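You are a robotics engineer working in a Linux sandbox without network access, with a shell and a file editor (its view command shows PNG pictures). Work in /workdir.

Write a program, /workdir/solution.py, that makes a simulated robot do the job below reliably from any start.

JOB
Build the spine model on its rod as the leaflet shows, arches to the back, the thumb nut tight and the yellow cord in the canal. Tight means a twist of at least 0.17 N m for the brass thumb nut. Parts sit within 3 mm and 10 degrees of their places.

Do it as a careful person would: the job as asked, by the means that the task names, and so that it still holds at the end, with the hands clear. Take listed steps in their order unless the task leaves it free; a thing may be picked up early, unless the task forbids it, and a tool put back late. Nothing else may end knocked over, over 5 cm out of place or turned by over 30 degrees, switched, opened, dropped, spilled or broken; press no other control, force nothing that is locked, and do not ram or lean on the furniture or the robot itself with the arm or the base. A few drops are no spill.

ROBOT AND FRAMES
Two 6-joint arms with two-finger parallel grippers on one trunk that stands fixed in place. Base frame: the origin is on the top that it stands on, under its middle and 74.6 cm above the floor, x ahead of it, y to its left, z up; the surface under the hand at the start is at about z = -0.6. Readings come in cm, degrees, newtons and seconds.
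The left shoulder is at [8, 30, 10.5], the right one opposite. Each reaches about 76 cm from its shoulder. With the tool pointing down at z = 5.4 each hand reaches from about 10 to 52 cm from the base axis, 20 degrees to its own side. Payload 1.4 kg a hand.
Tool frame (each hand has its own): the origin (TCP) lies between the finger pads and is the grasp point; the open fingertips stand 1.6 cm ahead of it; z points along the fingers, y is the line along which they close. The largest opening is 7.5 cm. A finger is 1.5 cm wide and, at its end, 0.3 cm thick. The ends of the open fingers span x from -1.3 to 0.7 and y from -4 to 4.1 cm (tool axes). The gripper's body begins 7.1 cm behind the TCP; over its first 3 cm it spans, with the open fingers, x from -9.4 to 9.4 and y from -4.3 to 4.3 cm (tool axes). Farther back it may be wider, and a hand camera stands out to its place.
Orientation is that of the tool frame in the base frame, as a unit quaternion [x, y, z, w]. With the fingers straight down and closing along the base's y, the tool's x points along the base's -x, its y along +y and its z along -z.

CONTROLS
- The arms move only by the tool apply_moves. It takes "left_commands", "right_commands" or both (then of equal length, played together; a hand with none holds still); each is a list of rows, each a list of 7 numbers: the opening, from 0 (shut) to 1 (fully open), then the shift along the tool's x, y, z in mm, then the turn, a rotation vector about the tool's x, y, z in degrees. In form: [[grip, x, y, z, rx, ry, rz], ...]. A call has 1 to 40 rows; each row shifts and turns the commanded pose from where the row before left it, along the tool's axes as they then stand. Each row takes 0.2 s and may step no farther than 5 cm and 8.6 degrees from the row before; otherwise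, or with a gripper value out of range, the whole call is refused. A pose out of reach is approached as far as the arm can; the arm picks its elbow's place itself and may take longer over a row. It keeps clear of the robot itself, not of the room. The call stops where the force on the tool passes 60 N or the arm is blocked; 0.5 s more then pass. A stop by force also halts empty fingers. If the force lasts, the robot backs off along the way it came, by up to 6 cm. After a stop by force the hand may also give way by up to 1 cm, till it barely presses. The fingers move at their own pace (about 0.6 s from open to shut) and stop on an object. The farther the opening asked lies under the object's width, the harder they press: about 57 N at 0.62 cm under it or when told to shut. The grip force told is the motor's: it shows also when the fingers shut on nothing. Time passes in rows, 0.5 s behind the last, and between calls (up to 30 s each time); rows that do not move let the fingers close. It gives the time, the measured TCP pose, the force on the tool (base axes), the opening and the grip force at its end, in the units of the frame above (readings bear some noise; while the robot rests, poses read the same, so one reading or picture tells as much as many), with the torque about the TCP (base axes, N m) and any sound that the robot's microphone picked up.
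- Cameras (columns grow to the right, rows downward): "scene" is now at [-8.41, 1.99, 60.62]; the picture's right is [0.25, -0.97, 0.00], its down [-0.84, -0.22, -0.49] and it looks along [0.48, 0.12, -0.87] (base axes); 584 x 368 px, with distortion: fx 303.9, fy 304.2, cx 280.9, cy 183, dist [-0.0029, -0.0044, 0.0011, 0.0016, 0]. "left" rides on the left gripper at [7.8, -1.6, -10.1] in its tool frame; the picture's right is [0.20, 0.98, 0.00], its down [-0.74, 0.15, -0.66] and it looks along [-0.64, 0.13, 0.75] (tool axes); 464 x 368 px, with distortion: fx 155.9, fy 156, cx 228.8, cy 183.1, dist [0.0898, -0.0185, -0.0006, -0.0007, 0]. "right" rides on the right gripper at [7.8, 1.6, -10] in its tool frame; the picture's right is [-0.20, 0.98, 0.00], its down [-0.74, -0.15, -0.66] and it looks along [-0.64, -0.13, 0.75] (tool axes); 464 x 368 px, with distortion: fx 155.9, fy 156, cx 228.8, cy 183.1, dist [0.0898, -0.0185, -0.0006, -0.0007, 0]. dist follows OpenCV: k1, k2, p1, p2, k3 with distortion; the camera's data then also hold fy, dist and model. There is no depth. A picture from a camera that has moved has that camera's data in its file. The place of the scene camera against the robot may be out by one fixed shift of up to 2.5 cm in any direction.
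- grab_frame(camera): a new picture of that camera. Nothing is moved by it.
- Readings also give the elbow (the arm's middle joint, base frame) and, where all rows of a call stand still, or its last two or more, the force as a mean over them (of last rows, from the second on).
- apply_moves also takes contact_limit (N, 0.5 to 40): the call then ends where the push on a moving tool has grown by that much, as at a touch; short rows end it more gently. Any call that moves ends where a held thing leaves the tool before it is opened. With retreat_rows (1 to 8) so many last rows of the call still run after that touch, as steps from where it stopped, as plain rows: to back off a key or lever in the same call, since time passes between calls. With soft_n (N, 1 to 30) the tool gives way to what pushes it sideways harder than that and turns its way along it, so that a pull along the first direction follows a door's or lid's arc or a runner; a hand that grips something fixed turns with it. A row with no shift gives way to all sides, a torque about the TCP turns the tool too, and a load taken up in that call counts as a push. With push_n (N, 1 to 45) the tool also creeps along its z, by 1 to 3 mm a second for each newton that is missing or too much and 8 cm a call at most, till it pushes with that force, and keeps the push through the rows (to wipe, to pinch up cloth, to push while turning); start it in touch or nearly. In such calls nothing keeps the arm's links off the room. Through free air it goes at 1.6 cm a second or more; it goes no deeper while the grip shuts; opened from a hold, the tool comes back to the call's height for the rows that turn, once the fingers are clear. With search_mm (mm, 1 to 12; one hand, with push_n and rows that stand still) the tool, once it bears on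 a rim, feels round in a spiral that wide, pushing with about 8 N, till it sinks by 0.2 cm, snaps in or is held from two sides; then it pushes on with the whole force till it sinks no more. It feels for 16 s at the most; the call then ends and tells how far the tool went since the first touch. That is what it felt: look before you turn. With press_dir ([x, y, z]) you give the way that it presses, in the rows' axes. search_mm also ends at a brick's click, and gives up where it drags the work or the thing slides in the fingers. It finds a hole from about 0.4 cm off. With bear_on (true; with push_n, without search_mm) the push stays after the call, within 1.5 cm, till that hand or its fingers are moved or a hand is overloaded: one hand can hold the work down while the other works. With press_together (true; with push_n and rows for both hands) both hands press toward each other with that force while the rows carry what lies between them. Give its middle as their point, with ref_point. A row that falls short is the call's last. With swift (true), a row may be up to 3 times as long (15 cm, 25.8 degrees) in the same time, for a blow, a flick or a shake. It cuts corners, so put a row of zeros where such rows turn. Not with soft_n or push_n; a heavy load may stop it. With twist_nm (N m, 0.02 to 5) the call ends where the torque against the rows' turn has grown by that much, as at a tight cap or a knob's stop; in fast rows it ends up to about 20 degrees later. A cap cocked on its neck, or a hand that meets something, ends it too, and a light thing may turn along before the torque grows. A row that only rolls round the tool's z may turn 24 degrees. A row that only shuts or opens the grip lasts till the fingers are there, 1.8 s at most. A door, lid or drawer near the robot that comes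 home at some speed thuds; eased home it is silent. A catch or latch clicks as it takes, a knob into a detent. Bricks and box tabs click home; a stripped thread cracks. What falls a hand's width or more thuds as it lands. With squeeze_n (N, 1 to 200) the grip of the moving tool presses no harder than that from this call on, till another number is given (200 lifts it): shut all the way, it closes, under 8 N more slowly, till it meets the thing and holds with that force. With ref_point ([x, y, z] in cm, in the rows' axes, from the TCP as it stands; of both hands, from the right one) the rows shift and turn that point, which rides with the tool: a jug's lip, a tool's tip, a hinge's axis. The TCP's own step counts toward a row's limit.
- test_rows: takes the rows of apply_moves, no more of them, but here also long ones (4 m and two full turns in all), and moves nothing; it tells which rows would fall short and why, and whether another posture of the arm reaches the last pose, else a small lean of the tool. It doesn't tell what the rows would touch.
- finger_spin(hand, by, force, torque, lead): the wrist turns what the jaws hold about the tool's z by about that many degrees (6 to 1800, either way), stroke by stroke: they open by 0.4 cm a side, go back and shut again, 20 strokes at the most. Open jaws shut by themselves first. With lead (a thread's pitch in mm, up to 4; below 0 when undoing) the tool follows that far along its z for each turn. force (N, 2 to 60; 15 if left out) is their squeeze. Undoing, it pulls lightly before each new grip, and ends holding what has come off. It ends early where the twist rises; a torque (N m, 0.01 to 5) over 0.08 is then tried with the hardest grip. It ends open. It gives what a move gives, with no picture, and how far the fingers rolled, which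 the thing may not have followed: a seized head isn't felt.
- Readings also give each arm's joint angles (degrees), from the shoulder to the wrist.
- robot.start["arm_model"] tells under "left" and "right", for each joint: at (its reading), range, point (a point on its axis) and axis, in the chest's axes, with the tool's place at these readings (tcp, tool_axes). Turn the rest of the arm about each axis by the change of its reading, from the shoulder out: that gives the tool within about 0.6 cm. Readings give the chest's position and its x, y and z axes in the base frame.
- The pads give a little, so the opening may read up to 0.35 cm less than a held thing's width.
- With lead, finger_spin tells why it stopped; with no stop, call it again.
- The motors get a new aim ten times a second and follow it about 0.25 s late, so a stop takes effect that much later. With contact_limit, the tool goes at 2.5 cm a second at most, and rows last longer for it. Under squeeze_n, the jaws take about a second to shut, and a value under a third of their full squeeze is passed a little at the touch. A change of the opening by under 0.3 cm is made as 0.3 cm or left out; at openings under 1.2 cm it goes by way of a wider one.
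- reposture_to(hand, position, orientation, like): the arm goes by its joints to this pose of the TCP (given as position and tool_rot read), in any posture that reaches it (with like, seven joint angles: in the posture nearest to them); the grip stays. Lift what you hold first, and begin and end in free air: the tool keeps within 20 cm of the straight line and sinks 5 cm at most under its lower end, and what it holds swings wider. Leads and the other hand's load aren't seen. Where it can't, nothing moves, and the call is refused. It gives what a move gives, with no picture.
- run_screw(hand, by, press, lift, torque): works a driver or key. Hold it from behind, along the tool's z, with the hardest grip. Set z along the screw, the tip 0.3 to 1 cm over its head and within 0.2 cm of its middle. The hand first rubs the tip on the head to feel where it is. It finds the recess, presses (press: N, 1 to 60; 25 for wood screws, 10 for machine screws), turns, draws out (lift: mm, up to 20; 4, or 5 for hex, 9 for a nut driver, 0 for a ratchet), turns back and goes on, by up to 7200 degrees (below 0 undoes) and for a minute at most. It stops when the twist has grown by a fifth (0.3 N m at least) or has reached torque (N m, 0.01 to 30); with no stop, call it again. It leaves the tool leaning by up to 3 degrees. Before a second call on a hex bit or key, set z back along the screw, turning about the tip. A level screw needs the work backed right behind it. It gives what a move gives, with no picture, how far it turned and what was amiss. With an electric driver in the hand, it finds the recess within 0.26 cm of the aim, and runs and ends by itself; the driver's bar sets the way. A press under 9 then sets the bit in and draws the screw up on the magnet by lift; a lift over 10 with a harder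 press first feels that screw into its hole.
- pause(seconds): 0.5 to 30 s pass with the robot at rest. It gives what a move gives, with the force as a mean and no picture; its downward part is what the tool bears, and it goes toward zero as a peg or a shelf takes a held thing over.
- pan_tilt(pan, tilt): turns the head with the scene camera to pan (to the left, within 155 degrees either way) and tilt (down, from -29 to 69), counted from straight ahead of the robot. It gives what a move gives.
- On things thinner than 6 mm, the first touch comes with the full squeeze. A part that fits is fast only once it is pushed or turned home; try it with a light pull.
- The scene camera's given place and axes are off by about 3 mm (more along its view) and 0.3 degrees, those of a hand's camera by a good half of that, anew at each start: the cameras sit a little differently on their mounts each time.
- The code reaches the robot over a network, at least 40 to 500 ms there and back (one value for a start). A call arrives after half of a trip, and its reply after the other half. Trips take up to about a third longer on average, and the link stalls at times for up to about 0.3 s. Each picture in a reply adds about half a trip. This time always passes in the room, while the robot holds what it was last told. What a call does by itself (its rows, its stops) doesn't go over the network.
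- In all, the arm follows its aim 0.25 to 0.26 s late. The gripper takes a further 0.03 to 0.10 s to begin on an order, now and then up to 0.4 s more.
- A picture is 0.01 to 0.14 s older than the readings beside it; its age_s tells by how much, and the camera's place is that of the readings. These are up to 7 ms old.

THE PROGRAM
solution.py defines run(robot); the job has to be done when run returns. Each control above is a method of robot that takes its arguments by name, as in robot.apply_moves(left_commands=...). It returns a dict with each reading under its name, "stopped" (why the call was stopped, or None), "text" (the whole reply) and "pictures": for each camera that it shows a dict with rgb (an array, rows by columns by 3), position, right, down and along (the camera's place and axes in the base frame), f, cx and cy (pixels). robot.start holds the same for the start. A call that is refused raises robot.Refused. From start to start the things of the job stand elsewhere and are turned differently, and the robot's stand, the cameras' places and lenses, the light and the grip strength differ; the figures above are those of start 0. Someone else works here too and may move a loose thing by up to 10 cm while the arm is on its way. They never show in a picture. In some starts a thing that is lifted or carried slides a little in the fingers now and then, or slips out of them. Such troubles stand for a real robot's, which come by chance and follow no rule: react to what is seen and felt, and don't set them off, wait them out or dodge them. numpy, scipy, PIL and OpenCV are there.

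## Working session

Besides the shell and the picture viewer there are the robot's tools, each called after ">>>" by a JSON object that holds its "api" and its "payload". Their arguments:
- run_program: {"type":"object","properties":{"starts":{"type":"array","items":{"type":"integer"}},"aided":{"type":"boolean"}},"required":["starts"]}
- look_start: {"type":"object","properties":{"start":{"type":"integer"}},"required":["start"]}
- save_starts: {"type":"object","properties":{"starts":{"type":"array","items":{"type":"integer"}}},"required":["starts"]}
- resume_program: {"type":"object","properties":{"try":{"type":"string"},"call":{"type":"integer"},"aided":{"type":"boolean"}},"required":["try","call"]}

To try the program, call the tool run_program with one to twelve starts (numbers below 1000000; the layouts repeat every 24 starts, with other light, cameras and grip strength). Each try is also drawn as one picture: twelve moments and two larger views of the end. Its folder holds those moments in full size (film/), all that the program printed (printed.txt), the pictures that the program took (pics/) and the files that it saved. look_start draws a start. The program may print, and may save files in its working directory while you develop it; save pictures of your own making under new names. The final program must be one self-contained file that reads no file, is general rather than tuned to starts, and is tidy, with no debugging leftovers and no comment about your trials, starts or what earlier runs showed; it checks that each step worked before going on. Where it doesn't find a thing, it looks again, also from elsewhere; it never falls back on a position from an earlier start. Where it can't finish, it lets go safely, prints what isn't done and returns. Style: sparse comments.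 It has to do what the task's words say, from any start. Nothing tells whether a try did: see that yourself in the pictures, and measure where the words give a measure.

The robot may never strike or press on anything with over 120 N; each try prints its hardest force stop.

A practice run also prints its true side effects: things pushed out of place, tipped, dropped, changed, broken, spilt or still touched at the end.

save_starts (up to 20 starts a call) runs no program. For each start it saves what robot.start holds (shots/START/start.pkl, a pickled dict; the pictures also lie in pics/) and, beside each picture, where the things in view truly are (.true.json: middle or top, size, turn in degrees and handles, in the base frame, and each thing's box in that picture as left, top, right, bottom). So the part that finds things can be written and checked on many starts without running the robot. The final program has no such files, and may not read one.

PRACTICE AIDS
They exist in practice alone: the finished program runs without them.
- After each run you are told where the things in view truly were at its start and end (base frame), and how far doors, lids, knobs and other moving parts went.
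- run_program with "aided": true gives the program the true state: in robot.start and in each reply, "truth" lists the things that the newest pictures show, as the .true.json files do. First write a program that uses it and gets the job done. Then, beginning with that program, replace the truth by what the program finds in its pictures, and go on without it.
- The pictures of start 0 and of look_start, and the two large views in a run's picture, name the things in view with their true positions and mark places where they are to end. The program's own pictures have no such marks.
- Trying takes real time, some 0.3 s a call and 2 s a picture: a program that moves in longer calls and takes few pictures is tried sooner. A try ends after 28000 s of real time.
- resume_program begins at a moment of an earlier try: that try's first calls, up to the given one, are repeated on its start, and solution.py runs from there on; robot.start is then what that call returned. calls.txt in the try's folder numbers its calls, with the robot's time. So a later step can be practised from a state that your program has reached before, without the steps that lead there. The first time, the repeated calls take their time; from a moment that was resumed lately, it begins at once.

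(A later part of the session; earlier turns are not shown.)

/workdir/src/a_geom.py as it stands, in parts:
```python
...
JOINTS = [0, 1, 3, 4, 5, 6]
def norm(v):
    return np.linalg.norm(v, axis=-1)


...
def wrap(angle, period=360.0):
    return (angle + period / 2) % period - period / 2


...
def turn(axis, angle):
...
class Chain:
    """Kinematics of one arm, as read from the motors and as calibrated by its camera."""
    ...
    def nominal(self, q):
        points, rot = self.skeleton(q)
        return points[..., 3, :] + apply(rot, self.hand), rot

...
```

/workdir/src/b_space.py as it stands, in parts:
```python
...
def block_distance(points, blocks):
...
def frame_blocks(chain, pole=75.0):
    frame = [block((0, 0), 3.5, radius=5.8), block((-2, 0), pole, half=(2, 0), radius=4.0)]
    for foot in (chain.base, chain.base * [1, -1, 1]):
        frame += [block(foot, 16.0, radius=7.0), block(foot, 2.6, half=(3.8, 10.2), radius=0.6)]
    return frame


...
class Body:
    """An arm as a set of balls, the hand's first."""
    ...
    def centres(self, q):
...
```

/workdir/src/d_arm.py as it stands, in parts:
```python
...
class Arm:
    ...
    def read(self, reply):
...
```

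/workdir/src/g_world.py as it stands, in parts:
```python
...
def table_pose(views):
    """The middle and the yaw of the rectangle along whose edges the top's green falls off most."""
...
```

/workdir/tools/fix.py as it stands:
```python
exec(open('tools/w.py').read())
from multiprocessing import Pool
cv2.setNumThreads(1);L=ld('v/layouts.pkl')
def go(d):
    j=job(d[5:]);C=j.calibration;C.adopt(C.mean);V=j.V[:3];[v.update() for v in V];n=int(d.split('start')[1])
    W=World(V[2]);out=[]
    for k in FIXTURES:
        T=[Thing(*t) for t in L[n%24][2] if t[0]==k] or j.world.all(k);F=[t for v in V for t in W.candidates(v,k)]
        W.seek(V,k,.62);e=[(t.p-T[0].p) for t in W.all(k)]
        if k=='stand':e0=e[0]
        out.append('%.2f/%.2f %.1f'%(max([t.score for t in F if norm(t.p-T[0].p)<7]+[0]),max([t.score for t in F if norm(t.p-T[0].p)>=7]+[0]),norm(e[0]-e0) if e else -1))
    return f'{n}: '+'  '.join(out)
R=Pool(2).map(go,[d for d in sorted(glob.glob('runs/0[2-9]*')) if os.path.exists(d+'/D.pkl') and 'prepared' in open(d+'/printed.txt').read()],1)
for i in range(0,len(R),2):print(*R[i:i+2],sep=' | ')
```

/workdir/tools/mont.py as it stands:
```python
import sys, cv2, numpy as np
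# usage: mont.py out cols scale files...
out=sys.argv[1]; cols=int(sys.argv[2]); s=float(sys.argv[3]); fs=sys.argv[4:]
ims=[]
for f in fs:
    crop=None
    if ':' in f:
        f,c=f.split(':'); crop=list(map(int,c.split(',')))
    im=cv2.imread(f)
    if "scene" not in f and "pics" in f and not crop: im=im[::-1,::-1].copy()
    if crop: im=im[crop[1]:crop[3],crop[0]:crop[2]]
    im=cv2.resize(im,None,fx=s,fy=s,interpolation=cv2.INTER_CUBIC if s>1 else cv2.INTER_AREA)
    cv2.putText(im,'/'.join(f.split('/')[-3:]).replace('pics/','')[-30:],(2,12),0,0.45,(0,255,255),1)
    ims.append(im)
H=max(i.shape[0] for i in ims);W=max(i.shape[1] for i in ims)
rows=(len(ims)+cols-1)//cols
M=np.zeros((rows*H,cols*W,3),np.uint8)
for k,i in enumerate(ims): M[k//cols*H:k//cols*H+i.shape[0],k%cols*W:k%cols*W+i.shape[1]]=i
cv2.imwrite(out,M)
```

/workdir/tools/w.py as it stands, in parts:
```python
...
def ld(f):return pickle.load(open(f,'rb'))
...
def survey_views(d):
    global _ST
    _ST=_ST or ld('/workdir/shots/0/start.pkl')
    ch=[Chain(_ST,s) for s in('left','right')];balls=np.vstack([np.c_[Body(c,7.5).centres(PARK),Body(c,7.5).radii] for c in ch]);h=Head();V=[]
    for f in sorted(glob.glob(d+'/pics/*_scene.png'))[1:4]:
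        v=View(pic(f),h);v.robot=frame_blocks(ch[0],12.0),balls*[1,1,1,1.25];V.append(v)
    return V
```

```bash
cd /workdir && sed -i 's/World(V\[2\])/World(V[:3])/' tools/prep.py tools/fix.py; cat > /tmp/t.py <<'EOF'
exec(open('/workdir/tools/w.py').read())
R=ld('v/surveys.pkl');L=ld('v/layouts.pkl')
for n in sorted(R,key=lambda n:n%24):
    V=survey_views(R[n]);t0=time.time();m,y=table_pose(V);dt=time.time()-t0
    s=[t for t in L[n%24][2] if t[0]=='stand'][0]
    print(n,((s[1]-m)@turn(2,y))[:2].round(0),round(wrap(s[2]-y)),end=' | ')
print(dt)
EOF
python3 /tmp/t.py
```

```text
96 [2. 0.] -1 | 49 [ 1. -1.] -4 | 98 [ 1. -1.] 0 | 27 [ 1. -1.] 0 | 52 [-0.  1.] -1 | 76 [0. 1.] 0 | 53 [ 1. -1.] -1 | 54 [-1. -0.] 0 | 55 [ 1. -1.] 0 | 103 [ 0. -1.] 0 | 127 [ 0. -2.] 0 | 104 [ 1. -0.] -1 | 200 [ 1. -0.] -1 | 105 [ 0. -1.] -1 | 201 [ 0. -1.] 0 | 58 [ 0. -1.] 0 | 82 [0. 1.] -1 | 202 [-1. -1.] 0 | 35 [ 1. -1.] 0 | 203 [-0.  0.] 0 | 108 [ 0. -0.] 0 | 204 [ 0. -0.] 0 | 109 [ 0. -1.] -1 | 205 [ 0. -0.] -1 | 110 [-0. -0.] 1 | 111 [1. 1.] -1 | 64 [ 1. -1.] -2 | 112 [ 0. -1.] -1 | 113 [-0. -0.] 0 | 66 [0. 0.] -1 | 114 [0. 0.] 0 | 138 [-1.  0.] 0 | 115 [-0. -0.] -1 | 68 [ 0. -1.] 0 | 117 [-1. -1.] 0 | 70 [ 2. -1.] -1 | 119 [1. 1.] -1 | 0.17189884185791016
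```

```bash
cd /workdir; cd runs/049_start204/pics; python3 /workdir/tools/mont.py /workdir/v/a.png 6 0.45 068_left.png 070_left.png 080_left.png 083_left.png 087_right.png 093_left.png 097_right.png 101_left.png 104_right.png 108_left.png 110_left.png 113_left.png 116_right.png 121_left.png 286_left.png 294_left.png 298_right.png 300_right.png 303_left.png 310_left.png 312_left.png 314_left.png 317_right.png 321_left.png
```

```text
(no output)
```

View /workdir/v/a.png

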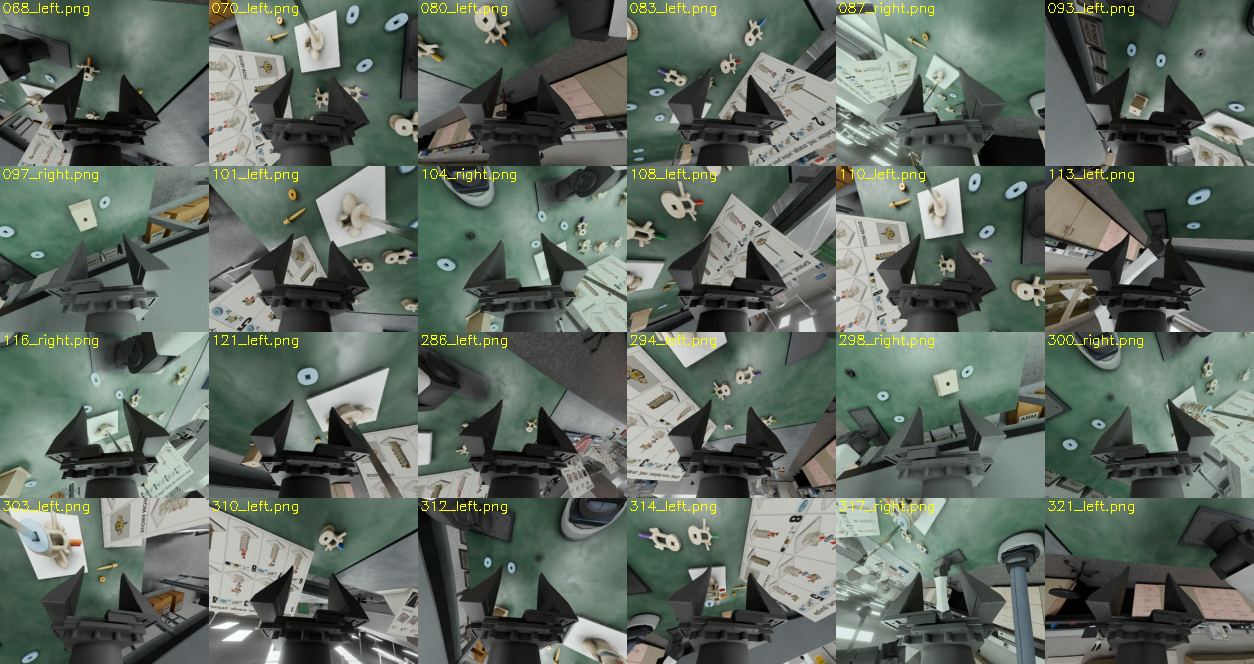

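```bash
cd /workdir && cat src/d_arm.py; cat dbg.py; grep -c "fell short" runs/0[34]*/printed.txt | grep -v ':0'
```

```text
def straight(start, end, step=1.5, angle=4.0):
    """Poses along a straight move, without the first."""
    shift, twist = end[0] - start[0], to_rotvec(end[1] @ start[1].T)
    t = np.linspace(0, 1, int(max(norm(shift) / step, norm(twist) / angle)) + 2)[1:, None]
    return start[0] + t * shift, from_rotvec(t * twist) @ start[1]


class Arm:
    """Drives one arm along joint paths and makes up for the friction in its joints."""

    FRICTION = np.array([0.2, 0.42, 0.4, 0.42, 0.3, 0.36])
    STIFFNESS = np.array([80, 80, 80, 10, 10, 10])
    SPAN = 7.5

    def __init__(self, robot, side):
        self.robot, self.side = robot, side
        self.chain = Chain(robot.start, side)
        self.q, self.play, self.grip, self.lost = None, 0.0, 1.0, False
        self.read(robot.start)
        self.aim = self.goal = self.q
        self.bias, self.middle = np.zeros(3), np.zeros(3)

    def read(self, reply):
        q = np.array(reply[self.side + "_joint angles"], float)[JOINTS]
        p = self.chain.nominal(q + np.eye(7, 6, -1) * 0.1)[0]
        slope = (p[1:] - p[0]) * 10
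        q += slope @ np.linalg.solve(slope.T @ slope + 0.12 * np.eye(3), reply[self.side + "_position"] - p[0])
        if self.q is not None:
            self.play = np.clip(self.play + (q[0] - self.q[0]) / 0.12, -1, 1)
        self.q, self.reply = q, reply
        self.lost |= "left the tool" in (reply.get("stopped") or "")
        self.opening = reply[self.side + "_opening"]

    def pose(self):
        return self.chain.pose(self.q, self.play)

    def target(self):
        return self.chain.pose(self.goal)

    def sync(self):
        """Make the robot's commanded pose the one that the arm stands in."""
        self.aim = self.goal = self.q
        p, rot = self.chain.nominal(self.q)
        try:
            self.read(self.robot.reposture_to(hand=self.side, position=p.tolist(),
                                              orientation=Rotation.from_matrix(rot).as_quat().tolist()))
        except self.robot.Refused:
            pass

    def rows(self, path):
        p, rot = self.chain.nominal(np.vstack([self.aim, path]))
        back = np.swapaxes(rot[:-1], 1, 2)
        return np.c_[np.full(len(back), self.grip), 10 * apply(back, np.diff(p, axis=0)), to_rotvec(back @ rot[1:])]

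    def send(self, path, **options):
        rows = self.rows(path)
        pieces = np.maximum(norm(rows[:, 1:4]) / 48, norm(rows[:, 4:]) / 8.3).astype(int) + 1
        path = np.vstack([np.linspace(a, b, n + 1)[1:] for a, b, n in zip([self.aim, *path], path, pieces)])
        for first in range(0, len(path), 40):
            part = path[first:first + 40]
            self.read(self.robot.apply_moves(**{self.side + "_commands": self.rows(part).tolist()}, **options))
            self.aim = part[-1]
            short = any(words in self.reply["text"] for words in ("out of reach", "would meet"))
            if short or self.reply["stopped"]:
                why = self.reply["stopped"] or "fell short"
                self.sync()
                raise Trouble(f"the {self.side} arm stopped: {why}")

    def follow(self, path, **options):
        lead = self.FRICTION * np.clip(np.diff(np.vstack([self.q, path]), axis=0) / 0.1, -1, 1)
        self.goal = path[-1]
        self.send(path + lead, **options)

    def line(self, p, rot=None, step=1.5, **options):
        start = self.target()
        path = self.chain.joints(*straight(start, (p, start[1] if rot is None else rot), step))
        if self.chain.room(path).min() < 0:
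            raise Trouble("out of the arm's reach")
        self.follow(path, **options)

    def swing(self, corners):
        path = [self.goal]
        for corner in corners:
            p, rot = self.chain.nominal(np.linspace(path[-1], corner, 21))
            turns = to_rotvec(rot[1:] @ np.swapaxes(rot[:-1], 1, 2))
            count = 20 * max(norm(np.diff(p, axis=0)).max() / 4.2, norm(turns).max() / 7.5)
            path += list(np.linspace(path[-1], corner, int(count) + 2)[1:])
        self.follow(np.array(path[1:]))

    def shift(self, by, step=1.5):
        self.line(self.target()[0] + by, step=step)

    def lower(self, q):
        """Come down into a posture, with a stop just above it to take out the error."""
        path = self.chain.raised(q, [3.0, 1.8, 1.0, 0.4, 0.0])
        self.follow(path[:3])
        self.follow(path[3:] + np.clip(path[2] - self.q, -1.2, 1.2))

    def rise(self, height):
        self.follow(self.chain.raised(self.goal, height * np.array([0.15, 0.4, 0.7, 1.0])))

    def hover(self, point, rot, offset, tolerance):
        """Bring the tool's point offset onto point, repeating one approach from above till it lands well."""
        for _ in range(5):
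            path = self.chain.joints(point - rot @ offset + self.bias + np.outer([1.5, 0.8, 0.3, 0], UP), rot)
            path[0] -= [0.5, 0, 0, 0, 0.8, 0.8]
            self.follow(path)
            error = point - self.carried(offset)
            self.bias = np.clip(self.bias + 0.8 * error, -0.7, 0.7)
            if norm(error * [1, 1, 0.4]) < tolerance:
                break

    def bear(self, q, point, force, torque):
        """Go to a posture while the hand, held fast, exerts this force at point and this torque."""
        p, rot = self.chain.pose(q + np.eye(7, 6, -1))
        axes = to_rotvec(rot[1:] @ rot[0].T)
        levers = (np.degrees(p[1:] - p[0]) + np.cross(axes, point - p[0])) / 100
        self.follow([q + np.degrees((levers @ force + axes @ torque) / self.STIFFNESS)])
        self.goal = q

    def carried(self, offset):
        p, rot = self.pose()
        return p + rot @ offset

    def jaws(self, width, **options):
        self.grip, self.lost = min(width / self.SPAN, 1.0), False
        self.send(self.aim[None], **options)

    def view(self):
        picture = self.robot.grab_frame(camera=self.side)["pictures"][self.side]
        return View(picture, self.chain, self.q, self.play, self.opening)


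import pickle,time,traceback
np.set_printoptions(suppress=True,precision=2,linewidth=220)
PICS=[];TRUTH=[];MOV=[];NOW=[0];JOB=[]
def say(*a):print(f'{NOW[0]:.0f}',*[round(float(x),2) if isinstance(x,(float,np.floating)) else x for x in a],flush=True)
class Spy:
    def __init__(s,r):s.r=r;s.start=r.start;s.Refused=r.Refused;s.n=0;TRUTH.append((0,r.start.get('truth') or []))
    def __getattr__(s,k):
        def call(**kw):
            s.n+=1;d=getattr(s.r,k)(**kw);NOW[0]=d.get('clock',NOW[0])
            if d.get('truth') and k=='grab_frame':TRUTH.append((NOW[0],d['truth']))
            d['yaws']=[next((t['yaw'] for t in d.get('truth') or [] if n in t['name']),np.nan) for n in('nut','purple')]
            d['stack']=[t for t in d.get('truth') or [] if t['centre'][2]>4.5 and any(n in t['name'] for n in('disc','vert','collar','nut'))]
            if k!='grab_frame':
                MOV.append((s.n,k,kw,{a:b for a,b in d.items() if a not in('pictures','text','truth')}))
                extra=[l for l in d['text'].split('\n') if l and not l.startswith(('clock','left_','right_','chest','head','left joints','right joints'))]
                if extra and k=='apply_moves' or d['stopped']:say('  !!',s.n,d['stopped'],extra)
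            return d
        return call
_view=View.__init__
def _v(s,picture,owner,q=None,play=0.0,opening=0.0):
    _view(s,picture,owner,q,play,opening);j=JOB[0];s.index=len(PICS)
    PICS.append(dict(pic=dict(picture,rgb=cv2.imencode('.png',picture['rgb'])[1]),side='scene' if q is None else 'left' if owner.mirror>0 else 'right',q=q,play=play,opening=opening,t=NOW[0],qs=[a.q for a in j.arms],cal=owner.cal.copy()))
View.__init__=_v
def true(kind,p):
    c=[t for t in TRUTH[-1][1] if kind in t['name'].split() and 'holder' not in t['name']]
    if c:t=min(c,key=lambda t:norm(t['centre']-p));return np.array(t['centre']),t['yaw'],t.get('tilt')
def save(j):pickle.dump(dict(cals=[o.cal for o in j.calibration.owners],things=[vars(t) for t in j.world.things],middle=j.world.middle,yaw=j.world.yaw,top=j.top,mids=[a.middle for a in j.arms],builder=j.builder and j.builder.side,n=j.robot.n),open(f'S{j.robot.n}.pkl','wb'))
def hook(cls,name,after=None,before=None):
    f=getattr(cls,name)
    def g(s,*a,**k):
        if before:before(s,*a)
        r=f(s,*a,**k)
        if after:after(s,r,*a)
        return r
    setattr(cls,name,g)
def things(s):return ' '.join(f'{t.kind[:3]}({t.p[0]:.0f},{t.p[1]:.0f}){t.score:.2f}' for t in s.world.things)+f' missing {s.world.missing()}'
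hook(Rig,'__init__',lambda s,r,*a:JOB.append(s))
hook(Rig,'survey',lambda s,r:say('survey',things(s)))
hook(Rig,'calibrate',lambda s,r,*a:say('cal',r*156,len(s.calibration.pairs),len(s.calibration.marks),*[a.middle[1] for a in s.arms]))
hook(Rig,'explore',lambda s,r:say('explored',things(s)),lambda s:say('explore',s.world.missing()))
hook(Builder,'prepare',lambda s,r:say('prepared',s.builder.side,s.stand.p,s.stand.yaw,things(s)))
hook(Handler,'inspect',lambda s,r,t,g,a:say(' look',len(PICS)-1,t.kind,r,t.p[:2],(t.p-s._p)[:2],t.yaw,t.score,true(t.kind,t.p)),lambda s,t,*a:setattr(s,'_p',t.p))
hook(Handler,'pick',lambda s,r,t,g:say(' pick',t.kind,g.arm.side,g.twist,g.tilt,'open',g.arm.opening,'off',s.held.offset-g.pose(t.p,t.yaw)[1].T@(t.p-g.pose(t.p,t.yaw)[0])))
hook(Handler,'put',lambda s,r,p,y:say(' put',p[:2],y))
hook(Arm,'hover',lambda s,r,p,rot,off,tol:say('  hover',s.robot.n-s._n,'at',(s.carried(off)-JOB[0].stand.p)@turn(2,JOB[0].stand.yaw),'err',p-s.carried(off),'bias',s.bias),lambda s,*a:setattr(s,'_n',s.robot.n))
hook(Builder,'slide',lambda s,r,z:say('  seat',(s.builder.carried(s.held.offset)-s.stand.p)@turn(2,s.stand.yaw),s.top,s.builder.reply[s.builder.side+'_ft_force']))
for _n in('mount','tighten','lay_cord'):hook(Builder,_n,None,lambda s,*a,n=_n:(say('==',n,*a,'call',s.robot.n),save(s)))
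_run=run
def main(robot):_run(robot)
def run(robot):
    try:main(Spy(robot))
    except Exception:print(traceback.format_exc())
    say('end',time.process_time())
    pickle.dump(dict(pics=PICS,truth=TRUTH,mov=MOV,start={k:v for k,v in robot.start.items() if k!='pictures'}),open('D.pkl','wb'));print(' '*3000)

_loc=locate
def locate(v,m,g,*a):
    r=_loc(v,m,g,*a)
    if a==(11,):say('  track',g.kind,g.p[:2],r.p[:2],r.score)
    if a==(11,32) and r.score>.6 and (norm(r.p-g.p)>.8 or abs(r.yaw-g.yaw)>2):say('  stand',(r.p-g.p)[:2],r.yaw-g.yaw,r.score)
    return r
hook(Builder,'find_rod',lambda s,r:say('rod',s.stand.p,s.stand.p-s._p),lambda s:setattr(s,'_p',s.stand.p.copy()))
hook(Builder,'snug',lambda s,r,*a:say('snug',max(r)))
hook(Builder,'probe',lambda s,r,p,rot,off,*a:say('  probe',r,(p-s.stand.p)@turn(2,s.stand.yaw),(s.builder.carried(off)-s.stand.p)@turn(2,s.stand.yaw)))
hook(Builder,'gauge',lambda s,r,*a:say('gauge',r))
def after(s,r,*a):
    s.builder.view()
    if not a:say('final',*[(t['name'][:9],t['centre'],t['yaw'],t.get('tilt')) for t in TRUTH[-1][1] if any(n in t['name'] for n in('cord model','nut','purple'))])
hook(Builder,'mount',after);hook(Builder,'lay_cord',after)
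def traced(n):
    f=getattr(Builder,n)
    def g(s,*a):
        try:return f(s,*a)
        except Trouble:raise
        except Exception:print(traceback.format_exc());raise
    setattr(Builder,n,g)
for _n in('prepare','mount','tighten','lay_cord','recover','rest'):traced(_n)
runs/036_start52/printed.txt:1
runs/036_start53/printed.txt:1
runs/037_start70/printed.txt:1
runs/041_start105/printed.txt:1
runs/049_start201/printed.txt:1
runs/049_start202/printed.txt:1
runs/049_start203/printed.txt:1
```

```bash
cd /workdir && for r in 036_start52 036_start53 037_start70 041_start105; do echo "#### $r"; grep -B4 -A2 "fell short" runs/$r/printed.txt | cut -c1-330; done; for n in 201 202 203; do echo "## $n"; awk '{printf "%s%s", ($4=="apply_moves"?"m":$4=="grab_frame"?"G":$4=="reposture_to"?"R":$4=="pause"?"p":"T"), ($1%50==0?"["$1"]":"")}' runs/049_start$n/calls.txt; echo; done
```

```text
#### 036_start52
220 == mount red call 111
226  look 37 red True [14.65 44.71] [ 0.7  -0.18] -131.71 0.74 (array([37. , 44.4,  1.2]), -1.0, 0)
232  pick red left 180 -20 open 4.86 off [-0.08  0.   -0.04]
239   !! 121 None ["left hand out of reach, approached as far as the arm can: row 3 (row 3: the arm would meet the robot's body; short by 0.5 cm and 0.0 degrees)"]
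Trying again: the left arm stopped: fell short
251  put [20.5 38.5] 240.0
251 == mount red call 129
#### 036_start53
506   seat [ 0.34  0.   12.94] 13.01 [1.4, -0.2, 1.9]
509 == mount disc call 270
512  look 58 disc True [11.82 13.72] [-0.11 -0.09] -20.85 0.92 (array([12.7, 13.7, -0.1]), -111.0, 0)
516   !! 275 None ["left hand out of reach, approached as far as the arm can: row 3 (row 3: the arm would meet the robot's body; short by 0.6 cm and 0.0 degrees)"]
Trying again: the left arm stopped: fell short
521 == mount disc call 279
525  look 59 disc True [11.81 13.72] [-0.01  0.01] -21.09 0.94 (array([12.7, 13.7, -0.1]), -111.0, 0)
#### 037_start70
653   seat [ 0.27 -0.05 16.16] 16.25 [1.8, -0.3, 2.6]
656 == mount disc call 310
668  look 68 disc True [ 13.67 -24.6 ] [-0.17 -0.02] -11.71 0.92 (array([ 13.9, -24.5,   0.2]), -102.0, 0)
669   !! 316 None ["right hand out of reach, approached as far as the arm can: row 2 (row 2: the arm would meet the robot's body; short by 0.4 cm and 0.0 degrees)"]
Trying again: the right arm stopped: fell short
673 == mount disc call 319
678  look 70 disc False [ 13.67 -24.78] [ 0.   -0.18] -10.55 0.95 (array([ 13.9, -24.5,   0.2]), -102.0, 0)
#### 041_start105
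606  pick green right 180 25 open 4.44 off [-0.11  0.   -0.14]
616  put [10. -7.] 270.0
627  look 66 green True [ 9.9  -7.45] [-0.12 -0.4 ] 269.14 0.86 (array([  9.7, -10.1,   0.3]), 179.0, 0)
635   !! 309 None ["left hand out of reach, approached as far as the arm can: row 2 (row 2: the arm would meet the robot's body; short by 0.5 cm and 0.0 degrees)"]
Trouble: the left arm stopped: fell short
640 == mount green call 313
646  look 68 green True [ 9.85 -7.44] [-0.05  0.  ] 269.45 0.86 (array([  9.7, -10.1,   0.3]), 179.0, 0)
## 201
RmRmTGTGTGmGmGmGmGmGmGmGmmGmGmGmGmGmGmGmGmGmGmGmGm[50]GGRmGRmGGRmmGmmmmmmmmmmGRmmGmmmmmmGmmmmmmmmmmmmGRm[100]GmmmmmmmmmmGRmGmmmmmmGmmmmmmmmmmmGRmGmmmmmmGmmmmmm[150]mmmmmmGRmGmmmmmmmmmmGRmGmmmmmmGmmmmmmmmmmGRmmGmmmm[200]mmmmmmGRmmGmmmmmmGmmmmmmmmGRmGmmmmmmmmmmGRmGmmmmmm[250]GmmmmmmmmmGRmmGmmmmmmmmmmGRmmGmmmmmmGmmmmmmmmmGRmm[300]GmmmmmmmmmmGRmmGmmmRmRmGRmGmmmmmmmmmmGRmGmmmmmmGmm[350]mmmmmmmmGRmmGmmmmmmmmmmGRmmGmmmmmmGmmmmmmmmGRmGmmm[400]mmmGmmmmmmmGRmmGmmmmmmmmmmGRmmGmmmmmmGmmmmmmmmmGRm[450]GmmmmmmmmmmGRmGmmmmmmGmmmmmmmmmGRmGmmmmmmGmmmmmmmm[500]mmmmmGRmGmmmmmmGmmmmmmmmmmmmmmmmmmRmmmmRmmmmRmmmmR[550]mmmmRmmmmRmmmmRmmmmRmmmmRmmmmRmmmmRmmmmRmmmmRmmmmR[600]mmmmRmmmmRmmmmRmmmmRmmmmRmmmmRmmmmRmmmRmRmmpmmpmpm[650]pmpmpmpmpmpmpmpmpmpmpmpmpmpmpmpmmRmmmRmRmmpmmpmpmp[700]mpmpmpmpmpmpmpmpmpmpmpmpmpmpmpmmRmmmRmRmmpmmpmpmpm[750]pmpmpmpmpmpmpmpmpmpmmRmGmGmGmGmGmGGRmmGmmmmmmmmmmG[800]RmmGmmmmmmmmmmmmmmmmmmmmmmmmmmmG
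## 202
RmRmTGTGTGmGmGmGmGmGmGmGmmGmGmGmGmGmGmGmGmGmGmGmGm[50]GGRmmGmmmmmRmGRmGGRmGmmmmmmmmmmGRmmGmmmmmRmGRmmGRm[100]GGmGRmGmmmmmmmmmmGRmmGmmmmmmGmmmmmmmmmGRmGmmmmmmmm[150]mmGRmGmmmmmmGmmmmmmmmmmGRmGmmmmmmGmmmmmmmmmmmmGRmG[200]mmmmmmmmmmGRmGmmmmmmGmmmmmmmmmmmGRmGmmmmmmGmmmmmmm[250]GRmGmmmmmmmmmmGRmGmmmmmmGmmmmmmmmmmGRmGmmmmmmGmmmm[300]mmmmmGRmGmmmmmmmmmmGRmGmmmmmmGmmmmmmmmGRmGmmmRmRmG[350]RmGmmmmmmmmmmGRmGmmmmmmGmmmmmmmGRmGmmmmmmGmmmmmmmm[400]mGRmGmmmmmmGmmmmmmmmmGRmGmmmmmmmmmmGRmGmmmmmRmRGmG[450]RmGmmmmmmGmmmmmmmmGRmGmmmmmmGmmmmmmmmmGRmmGmmmmmmm[500]mmmGRmmGmmmmmmGmmmmmmmmmmmmRmmmmRmmmmRmmmmRmmmmRmm[550]mmRmmmmRmmmmRmmmmRmmmmRmmmmRmmmmRmmmmRmmmmRmmmmRmm[600]mmRmmmmRmmmmRmmmmRmmmmRmmmmRmmmRmRmmpmmpmpmpmpmpmp[650]mpmpmpmpmpmpmpmpmpmpmpmpmmRmmmRmRmmpmmpmpmpmpmpmpm[700]pmpmpmpmpmpmpmpmpmpmpmpmmRmmmRmRmmpmmpmpmpmpmpmpmp[750]mpmpmpmpmpmpmpmpmpmpmpmmRmmmRmRmmpmmpmpmpmpmmRmGmG[800]mGmGmGmGGRmmGmmmmmmmmmmGRmmGmmmmmmmmmmmmmmmmmmmmmm[850]mmmmmmmG
## 203
RmRmTGTGTGmGmGmGmGmGmGmGmmGmGmGmGmGmGmGmGmGmGmGmGm[50]GGRmGmmmmmmmmmmGRmGmmmmmmGmmmmmmmmGRmmGmmmmmmmmmmG[100]RmmGmmmmmmGmmmmmmmmmmGRmGmmmmmmmmmmGRmGmmmmmmGmmmm[150]mmmmmmGRmmGmmmmmmmmmmGRmmGmmmmmmGmmmmmmmmmGRmGmmmm[200]mmGmmmmmmmmmmGRmmGmmmmmmmmmmGRmmGmmmmmmGmmmmmmmmmG[250]RmGmmmmmmmmmmGRmGmmmmmmGmmmmmmmmmmmmmmGRmGmmmmmmGm[300]mmmmmmGRmGmmmmmmmmmmGRmGmmmmmmGmmmmmmGRmmGmmmmmmmm[350]mmGRmmGmmmmmmGmmmmmmGRmGGRmGmRmRGRmGmmmmmmmmmmGRmG[400]mmmmmmGmmmmmmGRmGmmmmmmmmmmGRmGRmGmmmmmmGmmmmmmmGR[450]mGRmGmmmmmmGmmmmmmGRmGmmmmmmGmmmmmmmmmmmmmmmmmmmRm[500]mmmRmmmmRmmmmRmmmmRmmmmRmmmmRmmmmRmmmmRmmmmRmmmmRm[550]mmmRmmmmRmmmmRmmmmRmmmmRmmmmRmmmmRmmmmRmmmmRmmmRmR[600]mmpmmpmpmpmpmpmpmpmpmpmpmpmpmpmpmpmpmpmpmmRmmmRmRm[650]mpmmpmpmpmpmpmmRmGmGmGmGmGmGGRmGmmmmmmmmmmmmmmmmmm[700]mmmmmmmmmG
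```

```bash
cd /workdir && cat src/b_space.py; sed -n '/^class Chain/,$p' src/a_geom.py
```

```text
class Trouble(Exception):
    """A step did not go as planned; the caller may look again and retry."""


def block(centre, top, yaw=0.0, half=(0.0, 0.0), radius=0.0):
    """An upright obstacle: a rectangle with rounded corners that rises to top."""
    return [centre[0], centre[1], yaw, half[0], half[1], radius, top]


def block_distance(points, blocks):
    x, y, yaw, a, b, radius, top = np.array(blocks, np.float32).T
    points = points.astype(np.float32)
    dx, dy = points[..., :1] - x, points[..., 1:2] - y
    c, s = np.cos(np.radians(yaw)), np.sin(np.radians(yaw))
    u, v = np.maximum(abs(c * dx + s * dy) - a, 0), np.maximum(abs(c * dy - s * dx) - b, 0)
    side, above = np.sqrt(u * u + v * v) - radius, points[..., 2:] - top
    outside = np.sqrt(np.maximum(side, 0) ** 2 + np.maximum(above, 0) ** 2)
    return (outside + np.minimum(np.maximum(side, above), 0)).min(-1)


def frame_blocks(chain, pole=75.0):
    frame = [block((0, 0), 3.5, radius=5.8), block((-2, 0), pole, half=(2, 0), radius=4.0)]
    for foot in (chain.base, chain.base * [1, -1, 1]):
        frame += [block(foot, 16.0, radius=7.0), block(foot, 2.6, half=(3.8, 10.2), radius=0.6)]
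    return frame


def finger_balls(opening):
    half = opening / 2
    shape = [(0.0, 0.0, 1.0, 0.7), (-0.3, 0.3, 0.0, 0.9), (-1.0, 0.5, -1.0, 1.1),
             (-0.8, 0.9, -3.0, 1.3), (-3.0, 0.9, -3.0, 1.4),
             (-1.0, 1.2, -5.5, 1.7), (-4.2, 1.2, -5.5, 1.8), (-7.5, 1.2, -6.6, 1.7)]
    return np.array([(x, s * (half + y), z, r) for x, y, z, r in shape for s in (-1, 1)])


def hand_balls(mirror):
    rails = [(x, y, -8.4, 1.8) for x in (-1.2, -4.4, -7.7) for y in (-3, 0, 3)]
    motor = [(-4.4, 0, -11.5, 3.2), (-4.4, 0, -16.0, 3.5)]
    camera = [(x, -mirror * y, -11.2, r) for x, y, r in ((0.5, 0.7, 0.9), (3, 1.0, 0.9), (5.5, 1.3, 0.9))]
    return np.array(rails + motor + camera + [(8.5, -mirror * 1.75, -11.0, 1.75)])


class Body:
    """An arm as a set of balls, the hand's first."""

    ARM_RADII = np.array([3.8, 4.6, 3.8, 3.5, 3.5, 4.5, 5.5, 4.2, 3.8, 3.8])

    def __init__(self, chain, opening, load=None):
        self.chain = chain
        self.load = np.zeros((0, 4)) if load is None else load
        self.tool = np.vstack([self.load, finger_balls(opening), hand_balls(chain.mirror)])
        self.radii = np.r_[self.tool[:, 3], self.ARM_RADII]

    def centres(self, q):
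        p, rot = self.chain.pose(q)
        hand = p[..., None, :] + self.tool[:, :3] @ np.swapaxes(rot, -1, -2)
        shoulder, elbow, knuckle, wrist = np.moveaxis(self.chain.skeleton(q)[0], -2, 0)
        across = heading(90 - self.chain.mirror * q[..., 0])
        motor = wrist + 6.0 * np.cross(unit(wrist - knuckle), across)
        arm = ([motor] + [knuckle + t * (elbow - knuckle) for t in np.linspace(0, 1, 6)]
               + [elbow + t * (shoulder - elbow) for t in (0.25, 0.5, 0.75)])
        return np.concatenate([hand, np.stack(arm, -2)], -2)

    def clearance(self, q, blocks, others=None):
        """The least gap to the table, the blocks, the robot's own frame and the other arm."""
        c, r, n = self.centres(q), self.radii, len(self.tool)
        free = block_distance(c, blocks) - r
        free[..., n + 1:] -= np.clip(free[..., n + 1:] - 0.1, 0, 1.5)
        gaps = [free.min(-1), (c[..., 2] - r)[..., len(self.load) + 6:].min(-1)]
        gaps.append((block_distance(c[..., :-3, :], frame_blocks(self.chain)) - r[:-3]).min(-1))
        gaps.append((norm(c[..., :n, None, :] - c[..., None, -6:, :]) - r[:n, None] - r[-6:]).min((-1, -2)) - 0.5)
        if others is not None:
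            gaps.append((norm(c[..., ::2, None, :] - others[:, :3]) - r[::2, None] - others[:, 3]).min((-1, -2)) - 4)
        return np.where(self.chain.room(q) > 1, np.min(gaps, 0), -9)

    def height(self, q):
        return (self.centres(q)[..., 2] - self.radii).min(-1)


def between(a, b, step=2.0):
    return np.linspace(a, b, int(abs(b - a).max() / step) + 2)[1:]


def route(chain, start, goal, free):
    """Corners of a free path in joint space, from two trees that grow toward each other."""
    rng = np.random.default_rng(0)
    weight = np.array([1, 1, 1, 0.6, 0.4, 0.3])

    def grow(tree, target):
        branch = min(tree, key=lambda b: norm((b[-1] - target) * weight))
        steps = between(branch[-1], target)
        good = np.cumprod(free(steps)).sum()
        reached = good == len(steps)
        if reached or good > 2:
            tree.append(branch + [steps[-1 if reached else good * 2 // 3]])
        return reached

    trees = [[start]], [[goal]]
    if grow(trees[0], goal):
        return [goal]
    for i in range(600):
        target = start + rng.uniform() * (goal - start) + rng.normal(0, rng.uniform(5, 45), 6)
        if i % 6 < 2:
            p, rot = chain.pose((start, goal)[i % 2])
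            target = chain.joints(p + rng.uniform([-7, -7, 0], [7, 7, 14]), rot)
        grow(trees[i % 2], target)
        if grow(trees[1 - i % 2], trees[i % 2][-1][-1]):
            break
    else:
        return None
    corners = trees[0][-1] + trees[1][-1][-2::-1]
    for _ in range(2):
        points = np.vstack([corners[0]] + [between(a, b, 12) for a, b in zip(corners, corners[1:])])
        kept = [0]
        while kept[-1] < len(points) - 1:
            ahead = range(len(points) - 1, kept[-1] + 1, -1)
            kept.append(next((k for k in ahead if free(between(points[kept[-1]], points[k])).all()), kept[-1] + 1))
        corners = list(points[kept[::-1]])
    return corners[1:]
class Chain:
    """Kinematics of one arm, as read from the motors and as calibrated by its camera."""

    # base turn, base shift, joint offsets, sag, play of the first joint, camera turn, camera shift
    SPREAD = np.array([1, 1.5, 1, 1, .7, .7, 1, 1, 2.5, 2, 2, .1, .15, .3, .5, .1,
                       .2, .2, .2, .15, .15, .15])

    def __init__(self, start, side):
        model = start["arm_model"][side]
        points = np.array(model["point"])[JOINTS] + start["chest position"]
        axes = np.array(model["axis"])[JOINTS]
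        at = np.array(model["at"])[JOINTS]
        self.low, self.high = np.array(model["range"])[JOINTS].T
        self.mirror = -np.sign(axes[0, 2])
        self.base = vec(*points[0, :2], points[1, 2])
        fore = points[3] - points[2]
        self.crank = at[1] + at[2] - np.degrees(np.arccos(unit(fore)[2]))
        self.links = norm(np.array([points[1] - self.base, points[2] - points[1], fore,
                                    np.cross(points[4] - points[3], axes[4])]))
        self.hand = np.zeros(3)
        wrist, rot = self.nominal(at)
        self.hand = rot.T @ (np.add(model["tcp"], start["chest position"]) - wrist)
        self.cal = np.zeros(len(self.SPREAD))

    def skeleton(self, q):
        """Shoulder, elbow and both wrist points, and the tool's axes."""
        yaw = -self.mirror * q[..., 0]
        pitch = np.cumsum(q[..., 1:4], -1) - [0, self.crank, 0]
        out = heading(yaw)[..., None, :]
        a = np.radians(np.concatenate([np.full_like(q[..., :1], 90), pitch], -1))[..., None]
        points = self.base + np.cumsum(self.links[:, None] * (np.sin(a) * out + np.cos(a) * UP), -2)
        rot = (turn(2, yaw) @ turn(1, pitch[..., 2]) @ turn(0, self.mirror * (90 - q[..., 4]))
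               @ turn(2, -self.mirror * q[..., 5]))
        return points, rot

    def nominal(self, q):
        points, rot = self.skeleton(q)
        return points[..., 3, :] + apply(rot, self.hand), rot

    def nominal_joints(self, p, rot):
        wrist = p - apply(rot, self.hand) - self.base
        yaw = bearing(wrist)
        local = turn(2, -yaw) @ rot
        pitch = np.degrees(np.arctan2(local[..., 0, 2], local[..., 2, 2])) % 360
        local = turn(1, -pitch) @ local
        swing = np.degrees(np.arctan2(-local[..., 1, 2], local[..., 2, 2]))
        roll = np.degrees(np.arctan2(-local[..., 0, 1], local[..., 0, 0]))
        offset, upper, fore, drop = self.links
        r = norm(wrist[..., :2]) - offset - drop * np.sin(np.radians(pitch))
        z = wrist[..., 2] - drop * np.cos(np.radians(pitch))
        bend = np.arccos(np.clip((r * r + z * z - upper ** 2 - fore ** 2) / (2 * upper * fore), -1, 1))
        q2 = np.degrees(np.arctan2(r, z) - np.arctan2(fore * np.sin(bend), upper + fore * np.cos(bend)))
        q3 = np.degrees(bend) + self.crank
        m = self.mirror
        return np.stack([-m * yaw, q2, q3, pitch - q2 - q3, 90 - m * swing, -m * roll], -1)

    def joint_error(self, q, cal):
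        points, rot = self.skeleton(q)
        yaw = -self.mirror * q[..., 0]
        reach = np.sum((points - self.base) * heading(yaw)[..., None, :], -1)
        levers = np.diff(reach, axis=-1) * [0.33, 0.22, 0.13]
        levers[..., 2] += 0.9 * np.sum(rot[..., 2] * heading(yaw), -1)
        error = np.zeros(q.shape)
        error[..., 1:] = cal[6:11]
        error[..., 1:4] += cal[11:14] * (np.cumsum(levers[..., ::-1], -1)[..., ::-1] - [6, 5, 0])
        error[..., 4] += cal[14] * self.mirror * np.sum(rot[..., 2] * heading(yaw + 90), -1)
        return error

    def pose(self, q, play=0.0, cal=None):
        cal = self.cal if cal is None else cal
        true = q + self.joint_error(q, cal)
        true[..., 0] += cal[15] * play
        p, rot = self.nominal(true)
        lean = from_rotvec(cal[:3])
        return apply(lean, p - self.base) + self.base + cal[3:6], lean @ rot

    def joints(self, p, rot):
        lean = from_rotvec(-self.cal[:3])
        true = self.nominal_joints(apply(lean, p - self.base - self.cal[3:6]) + self.base, lean @ rot)
        return true - self.joint_error(true - self.joint_error(true, self.cal), self.cal)

    def room(self, q):
        """Degrees left to the nearest joint limit, the stretched elbow or the wrist over the base."""
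        limits = np.minimum(q - self.low, self.high - q).min(-1)
        wrist = np.sum((self.skeleton(q)[0][..., 3, :] - self.base) * heading(-self.mirror * q[..., 0]), -1)
        return np.min([limits, (q[..., 2] - self.crank - 12) / 2, 3 * (wrist - 4), 72 - abs(q[..., 4] - 90)], 0)

    def raised(self, q, heights):
        """Postures straight above q or, at the edge of the reach, lifted by the shoulder alone."""
        p, rot = self.pose(q)
        if self.room(self.joints(p + 5 * UP, rot)) > 2:
            return self.joints(p + np.outer(heights, UP), rot)
        return q - np.outer(np.degrees(heights) / norm(p - self.base), np.eye(6)[1])


class Camera:
    """A pinhole camera with lens distortion at a pose."""

    def __init__(self, picture):
        self.rgb = picture["rgb"]
        self.matrix = np.array([[picture["f"], 0, picture["cx"]],
                                [0, picture.get("fy", picture["f"]), picture["cy"]], [0, 0, 1.0]])
        self.dist = np.array(picture.get("dist", np.zeros(5)), float)
        self.p = np.array(picture["position"], float)
        self.rot = Rotation.from_matrix(np.array([picture[k] for k in ("right", "down", "along")]).T).as_matrix()

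    def project(self, points):
        local = (points - self.p) @ self.rot
        depth = np.maximum(local[..., 2], 0.1)
        x, y = local[..., 0] / depth, local[..., 1] / depth
        far = np.maximum(np.hypot(x, y) / 2, 1)
        x, y = x / far, y / far
        k1, k2, p1, p2 = self.dist[:4]
        r = x * x + y * y
        gain = 1 + k1 * r + k2 * r * r
        xy = np.stack([x * gain + 2 * p1 * x * y + p2 * (r + 2 * x * x),
                       y * gain + 2 * p2 * x * y + p1 * (r + 2 * y * y)], -1)
        return xy * np.minimum(far, 5)[..., None] * np.diag(self.matrix)[:2] + self.matrix[:2, 2]

    def rays(self, pixels):
        """Unit rays in the camera's own axes."""
        xy = cv2.undistortPointsIter(np.array(pixels, float).reshape(-1, 1, 2), self.matrix, self.dist,
                                     None, None, (cv2.TERM_CRITERIA_COUNT, 20, 0))[:, 0]
        return unit(vec(*xy.T, 1))

    def on_plane(self, pixels, z):
        rays = self.rays(pixels) @ self.rot.T
        return self.p + rays * ((z - self.p[2]) / np.minimum(rays[:, 2:], -1e-3))
```

```bash
cd /workdir && cat > /tmp/t.py <<'EOF'
exec(open('/workdir/tools/w.py').read())
import re
for f in sorted(glob.glob('runs/*/D.pkl')):
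    if 'would meet' not in open(os.path.dirname(f)+'/printed.txt').read():continue
    D=ld(f)
    if 'mov' not in D:continue
    for i,(n,k,kw,d) in enumerate(D['mov']):
        pass
    calls=[(int(m[0]),m[1],m[2]) for m in re.findall(r'!! (\d+) None \["(left|right) hand(.*)',open(os.path.dirname(f)+'/printed.txt').read()) if 'would meet' in m[2]]
    for c,side,txt in calls:
        n,k,kw,d=[m for m in D['mov'] if m[0]==c][0]
        ch=Chain(D['start'],side);q=np.array(d[side+'_joint angles'],float)[JOINTS];b=Body(ch,d[side+'_opening']);C,r,nt=b.centres(q),b.radii,len(b.tool)
        print(f[5:18],c,side,q.round(0),ch.nominal(q)[0].round(1),len(kw[side+'_commands']),txt[-75:])
        for bl in frame_blocks(ch):
            g=block_distance(C[:-3],[bl])-r[:-3];print('   ',round(g.min(),1),g.argmin(),C[g.argmin()].round(0),end='') if g.min()<8 else 0
        g=norm(C[:nt,None]-C[-6:])-r[:nt,None]-r[-6:];print('  self',g.min().round(1),np.unravel_index(g.argmin(),g.shape))
EOF
python3 /tmp/t.py; for n in 201:316 202:342 203:377; do s=${n%:*}; ls runs/049_start$s/pics | grep -c png; done
```

```text
020_start35/D 345 right [  2. -15. 139.  69. 101. -38.] [ 16.5 -35.4   5.5] 2  2: the arm would meet the robot's body; short by 0.9 cm and 1.0 degrees)"]
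    1.0 11 [ 16. -31.  10.]    3.8 1 [ 14. -34.   5.]  self 3.6 (np.int64(30), np.int64(5))
036_start52/D 121 left [-108.  -24.  149.   50.   73.  108.] [ 8.9 49.9  3.8] 3  3: the arm would meet the robot's body; short by 0.5 cm and 0.0 degrees)"]
    3.3 15 [ 3. 42.  8.]    3.6 15 [ 3. 42.  8.]  self 8.9 (np.int64(26), np.int64(5))
036_start53/D 275 left [108. -29. 154.  49. 141.  86.] [11.2 12.8  3.4] 3  3: the arm would meet the robot's body; short by 0.6 cm and 0.0 degrees)"]
    6.2 10 [ 6. 11.  8.]    3.7 31 [-0. 11. 18.]    3.1 26 [ 2. 17. 17.]    2.5 7 [11. 17.  6.]  self 7.5 (np.int64(26), np.int64(5))
037_start70/D 316 right [ 10. -11. 136.  74.  83.  25.] [ 14.1 -24.7   6.2] 2  2: the arm would meet the robot's body; short by 0.4 cm and 0.0 degrees)"]
    -0.2 0 [ 13. -27.   5.]    3.1 0 [ 13. -27.   5.]  self 4.0 (np.int64(30), np.int64(5))
041_start105/ 309 left [ 81.  -3. 148. -20.  81.  -3.] [ 9.6 -6.6  3.1] 2  2: the arm would meet the robot's body; short by 0.5 cm and 0.0 degrees)"]
    1.3 6 [ 6. -5.  6.]    0.5 10 [ 6. -3.  7.]    7.8 33 [ 9. 14. 24.]  self 16.1 (np.int64(26), np.int64(0))
106
112
103
```

```bash
cd /workdir && ls runs/049_start202/pics | grep png | sed -n '27,45p' | tr '\n' ' '; echo; awk '{printf "%s%s", ($4=="apply_moves"?"m":$4=="grab_frame"?"G":$4=="reposture_to"?"R":$4=="pause"?"p":"T"), ($1%50==0?"["$1"]":"")}' runs/049_start200/calls.txt | cut -c300-480; ls runs/049_start200/pics | grep png | sed -n '68,100p' | tr '\n' ' '
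```

```text
064_scene.png 069_right.png 078_scene.png 081_right.png 082_scene.png 085_right.png 098_scene.png 103_left.png 112_scene.png 116_right.png 120_right.png 121_scene.png 123_scene.png 126_right.png 138_scene.png 142_left.png 150_scene.png 160_scene.png 163_left.png 
mmmmmmmmGRmGmmmmmmGmmmmmm[300]mmmmGRmmGmmmmmmmmmmGRmmGmmmmmmGmmmmmmmGRmGmmmmmRmG[350]RmGmmmmmRmGRmGmmmmmmmmmmGRmGmmmmmmGmmmmmmmmGRmmGmm[400]mmmmmmmmGRmmGmmmmmmGmmmmmmmmGRmGmmmmmmmmm
365_scene.png 368_left.png 376_scene.png 379_left.png 387_scene.png 390_left.png 401_scene.png 404_left.png 411_scene.png 420_scene.png 424_right.png 435_scene.png 439_left.png 446_scene.png 455_scene.png 458_left.png 469_scene.png 472_left.png 479_scene.png 490_scene.png 493_left.png 500_scene.png 512_scene.png 515_left.png 522_scene.png 689_scene.png 691_left.png 693_left.png 695_left.png 697_left.png 699_left.png 700_scene.png 704_right.png 
```

```bash
cd /workdir/runs; a=049_start202/pics; b=049_start200/pics; python3 /workdir/tools/mont.py /workdir/v/a.png 3 0.75 $a/064_scene.png $a/069_right.png $a/081_right.png $a/098_scene.png $a/103_left.png $a/116_right.png $b/368_left.png $b/379_left.png $b/390_left.png
```

```text
(no output)
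```

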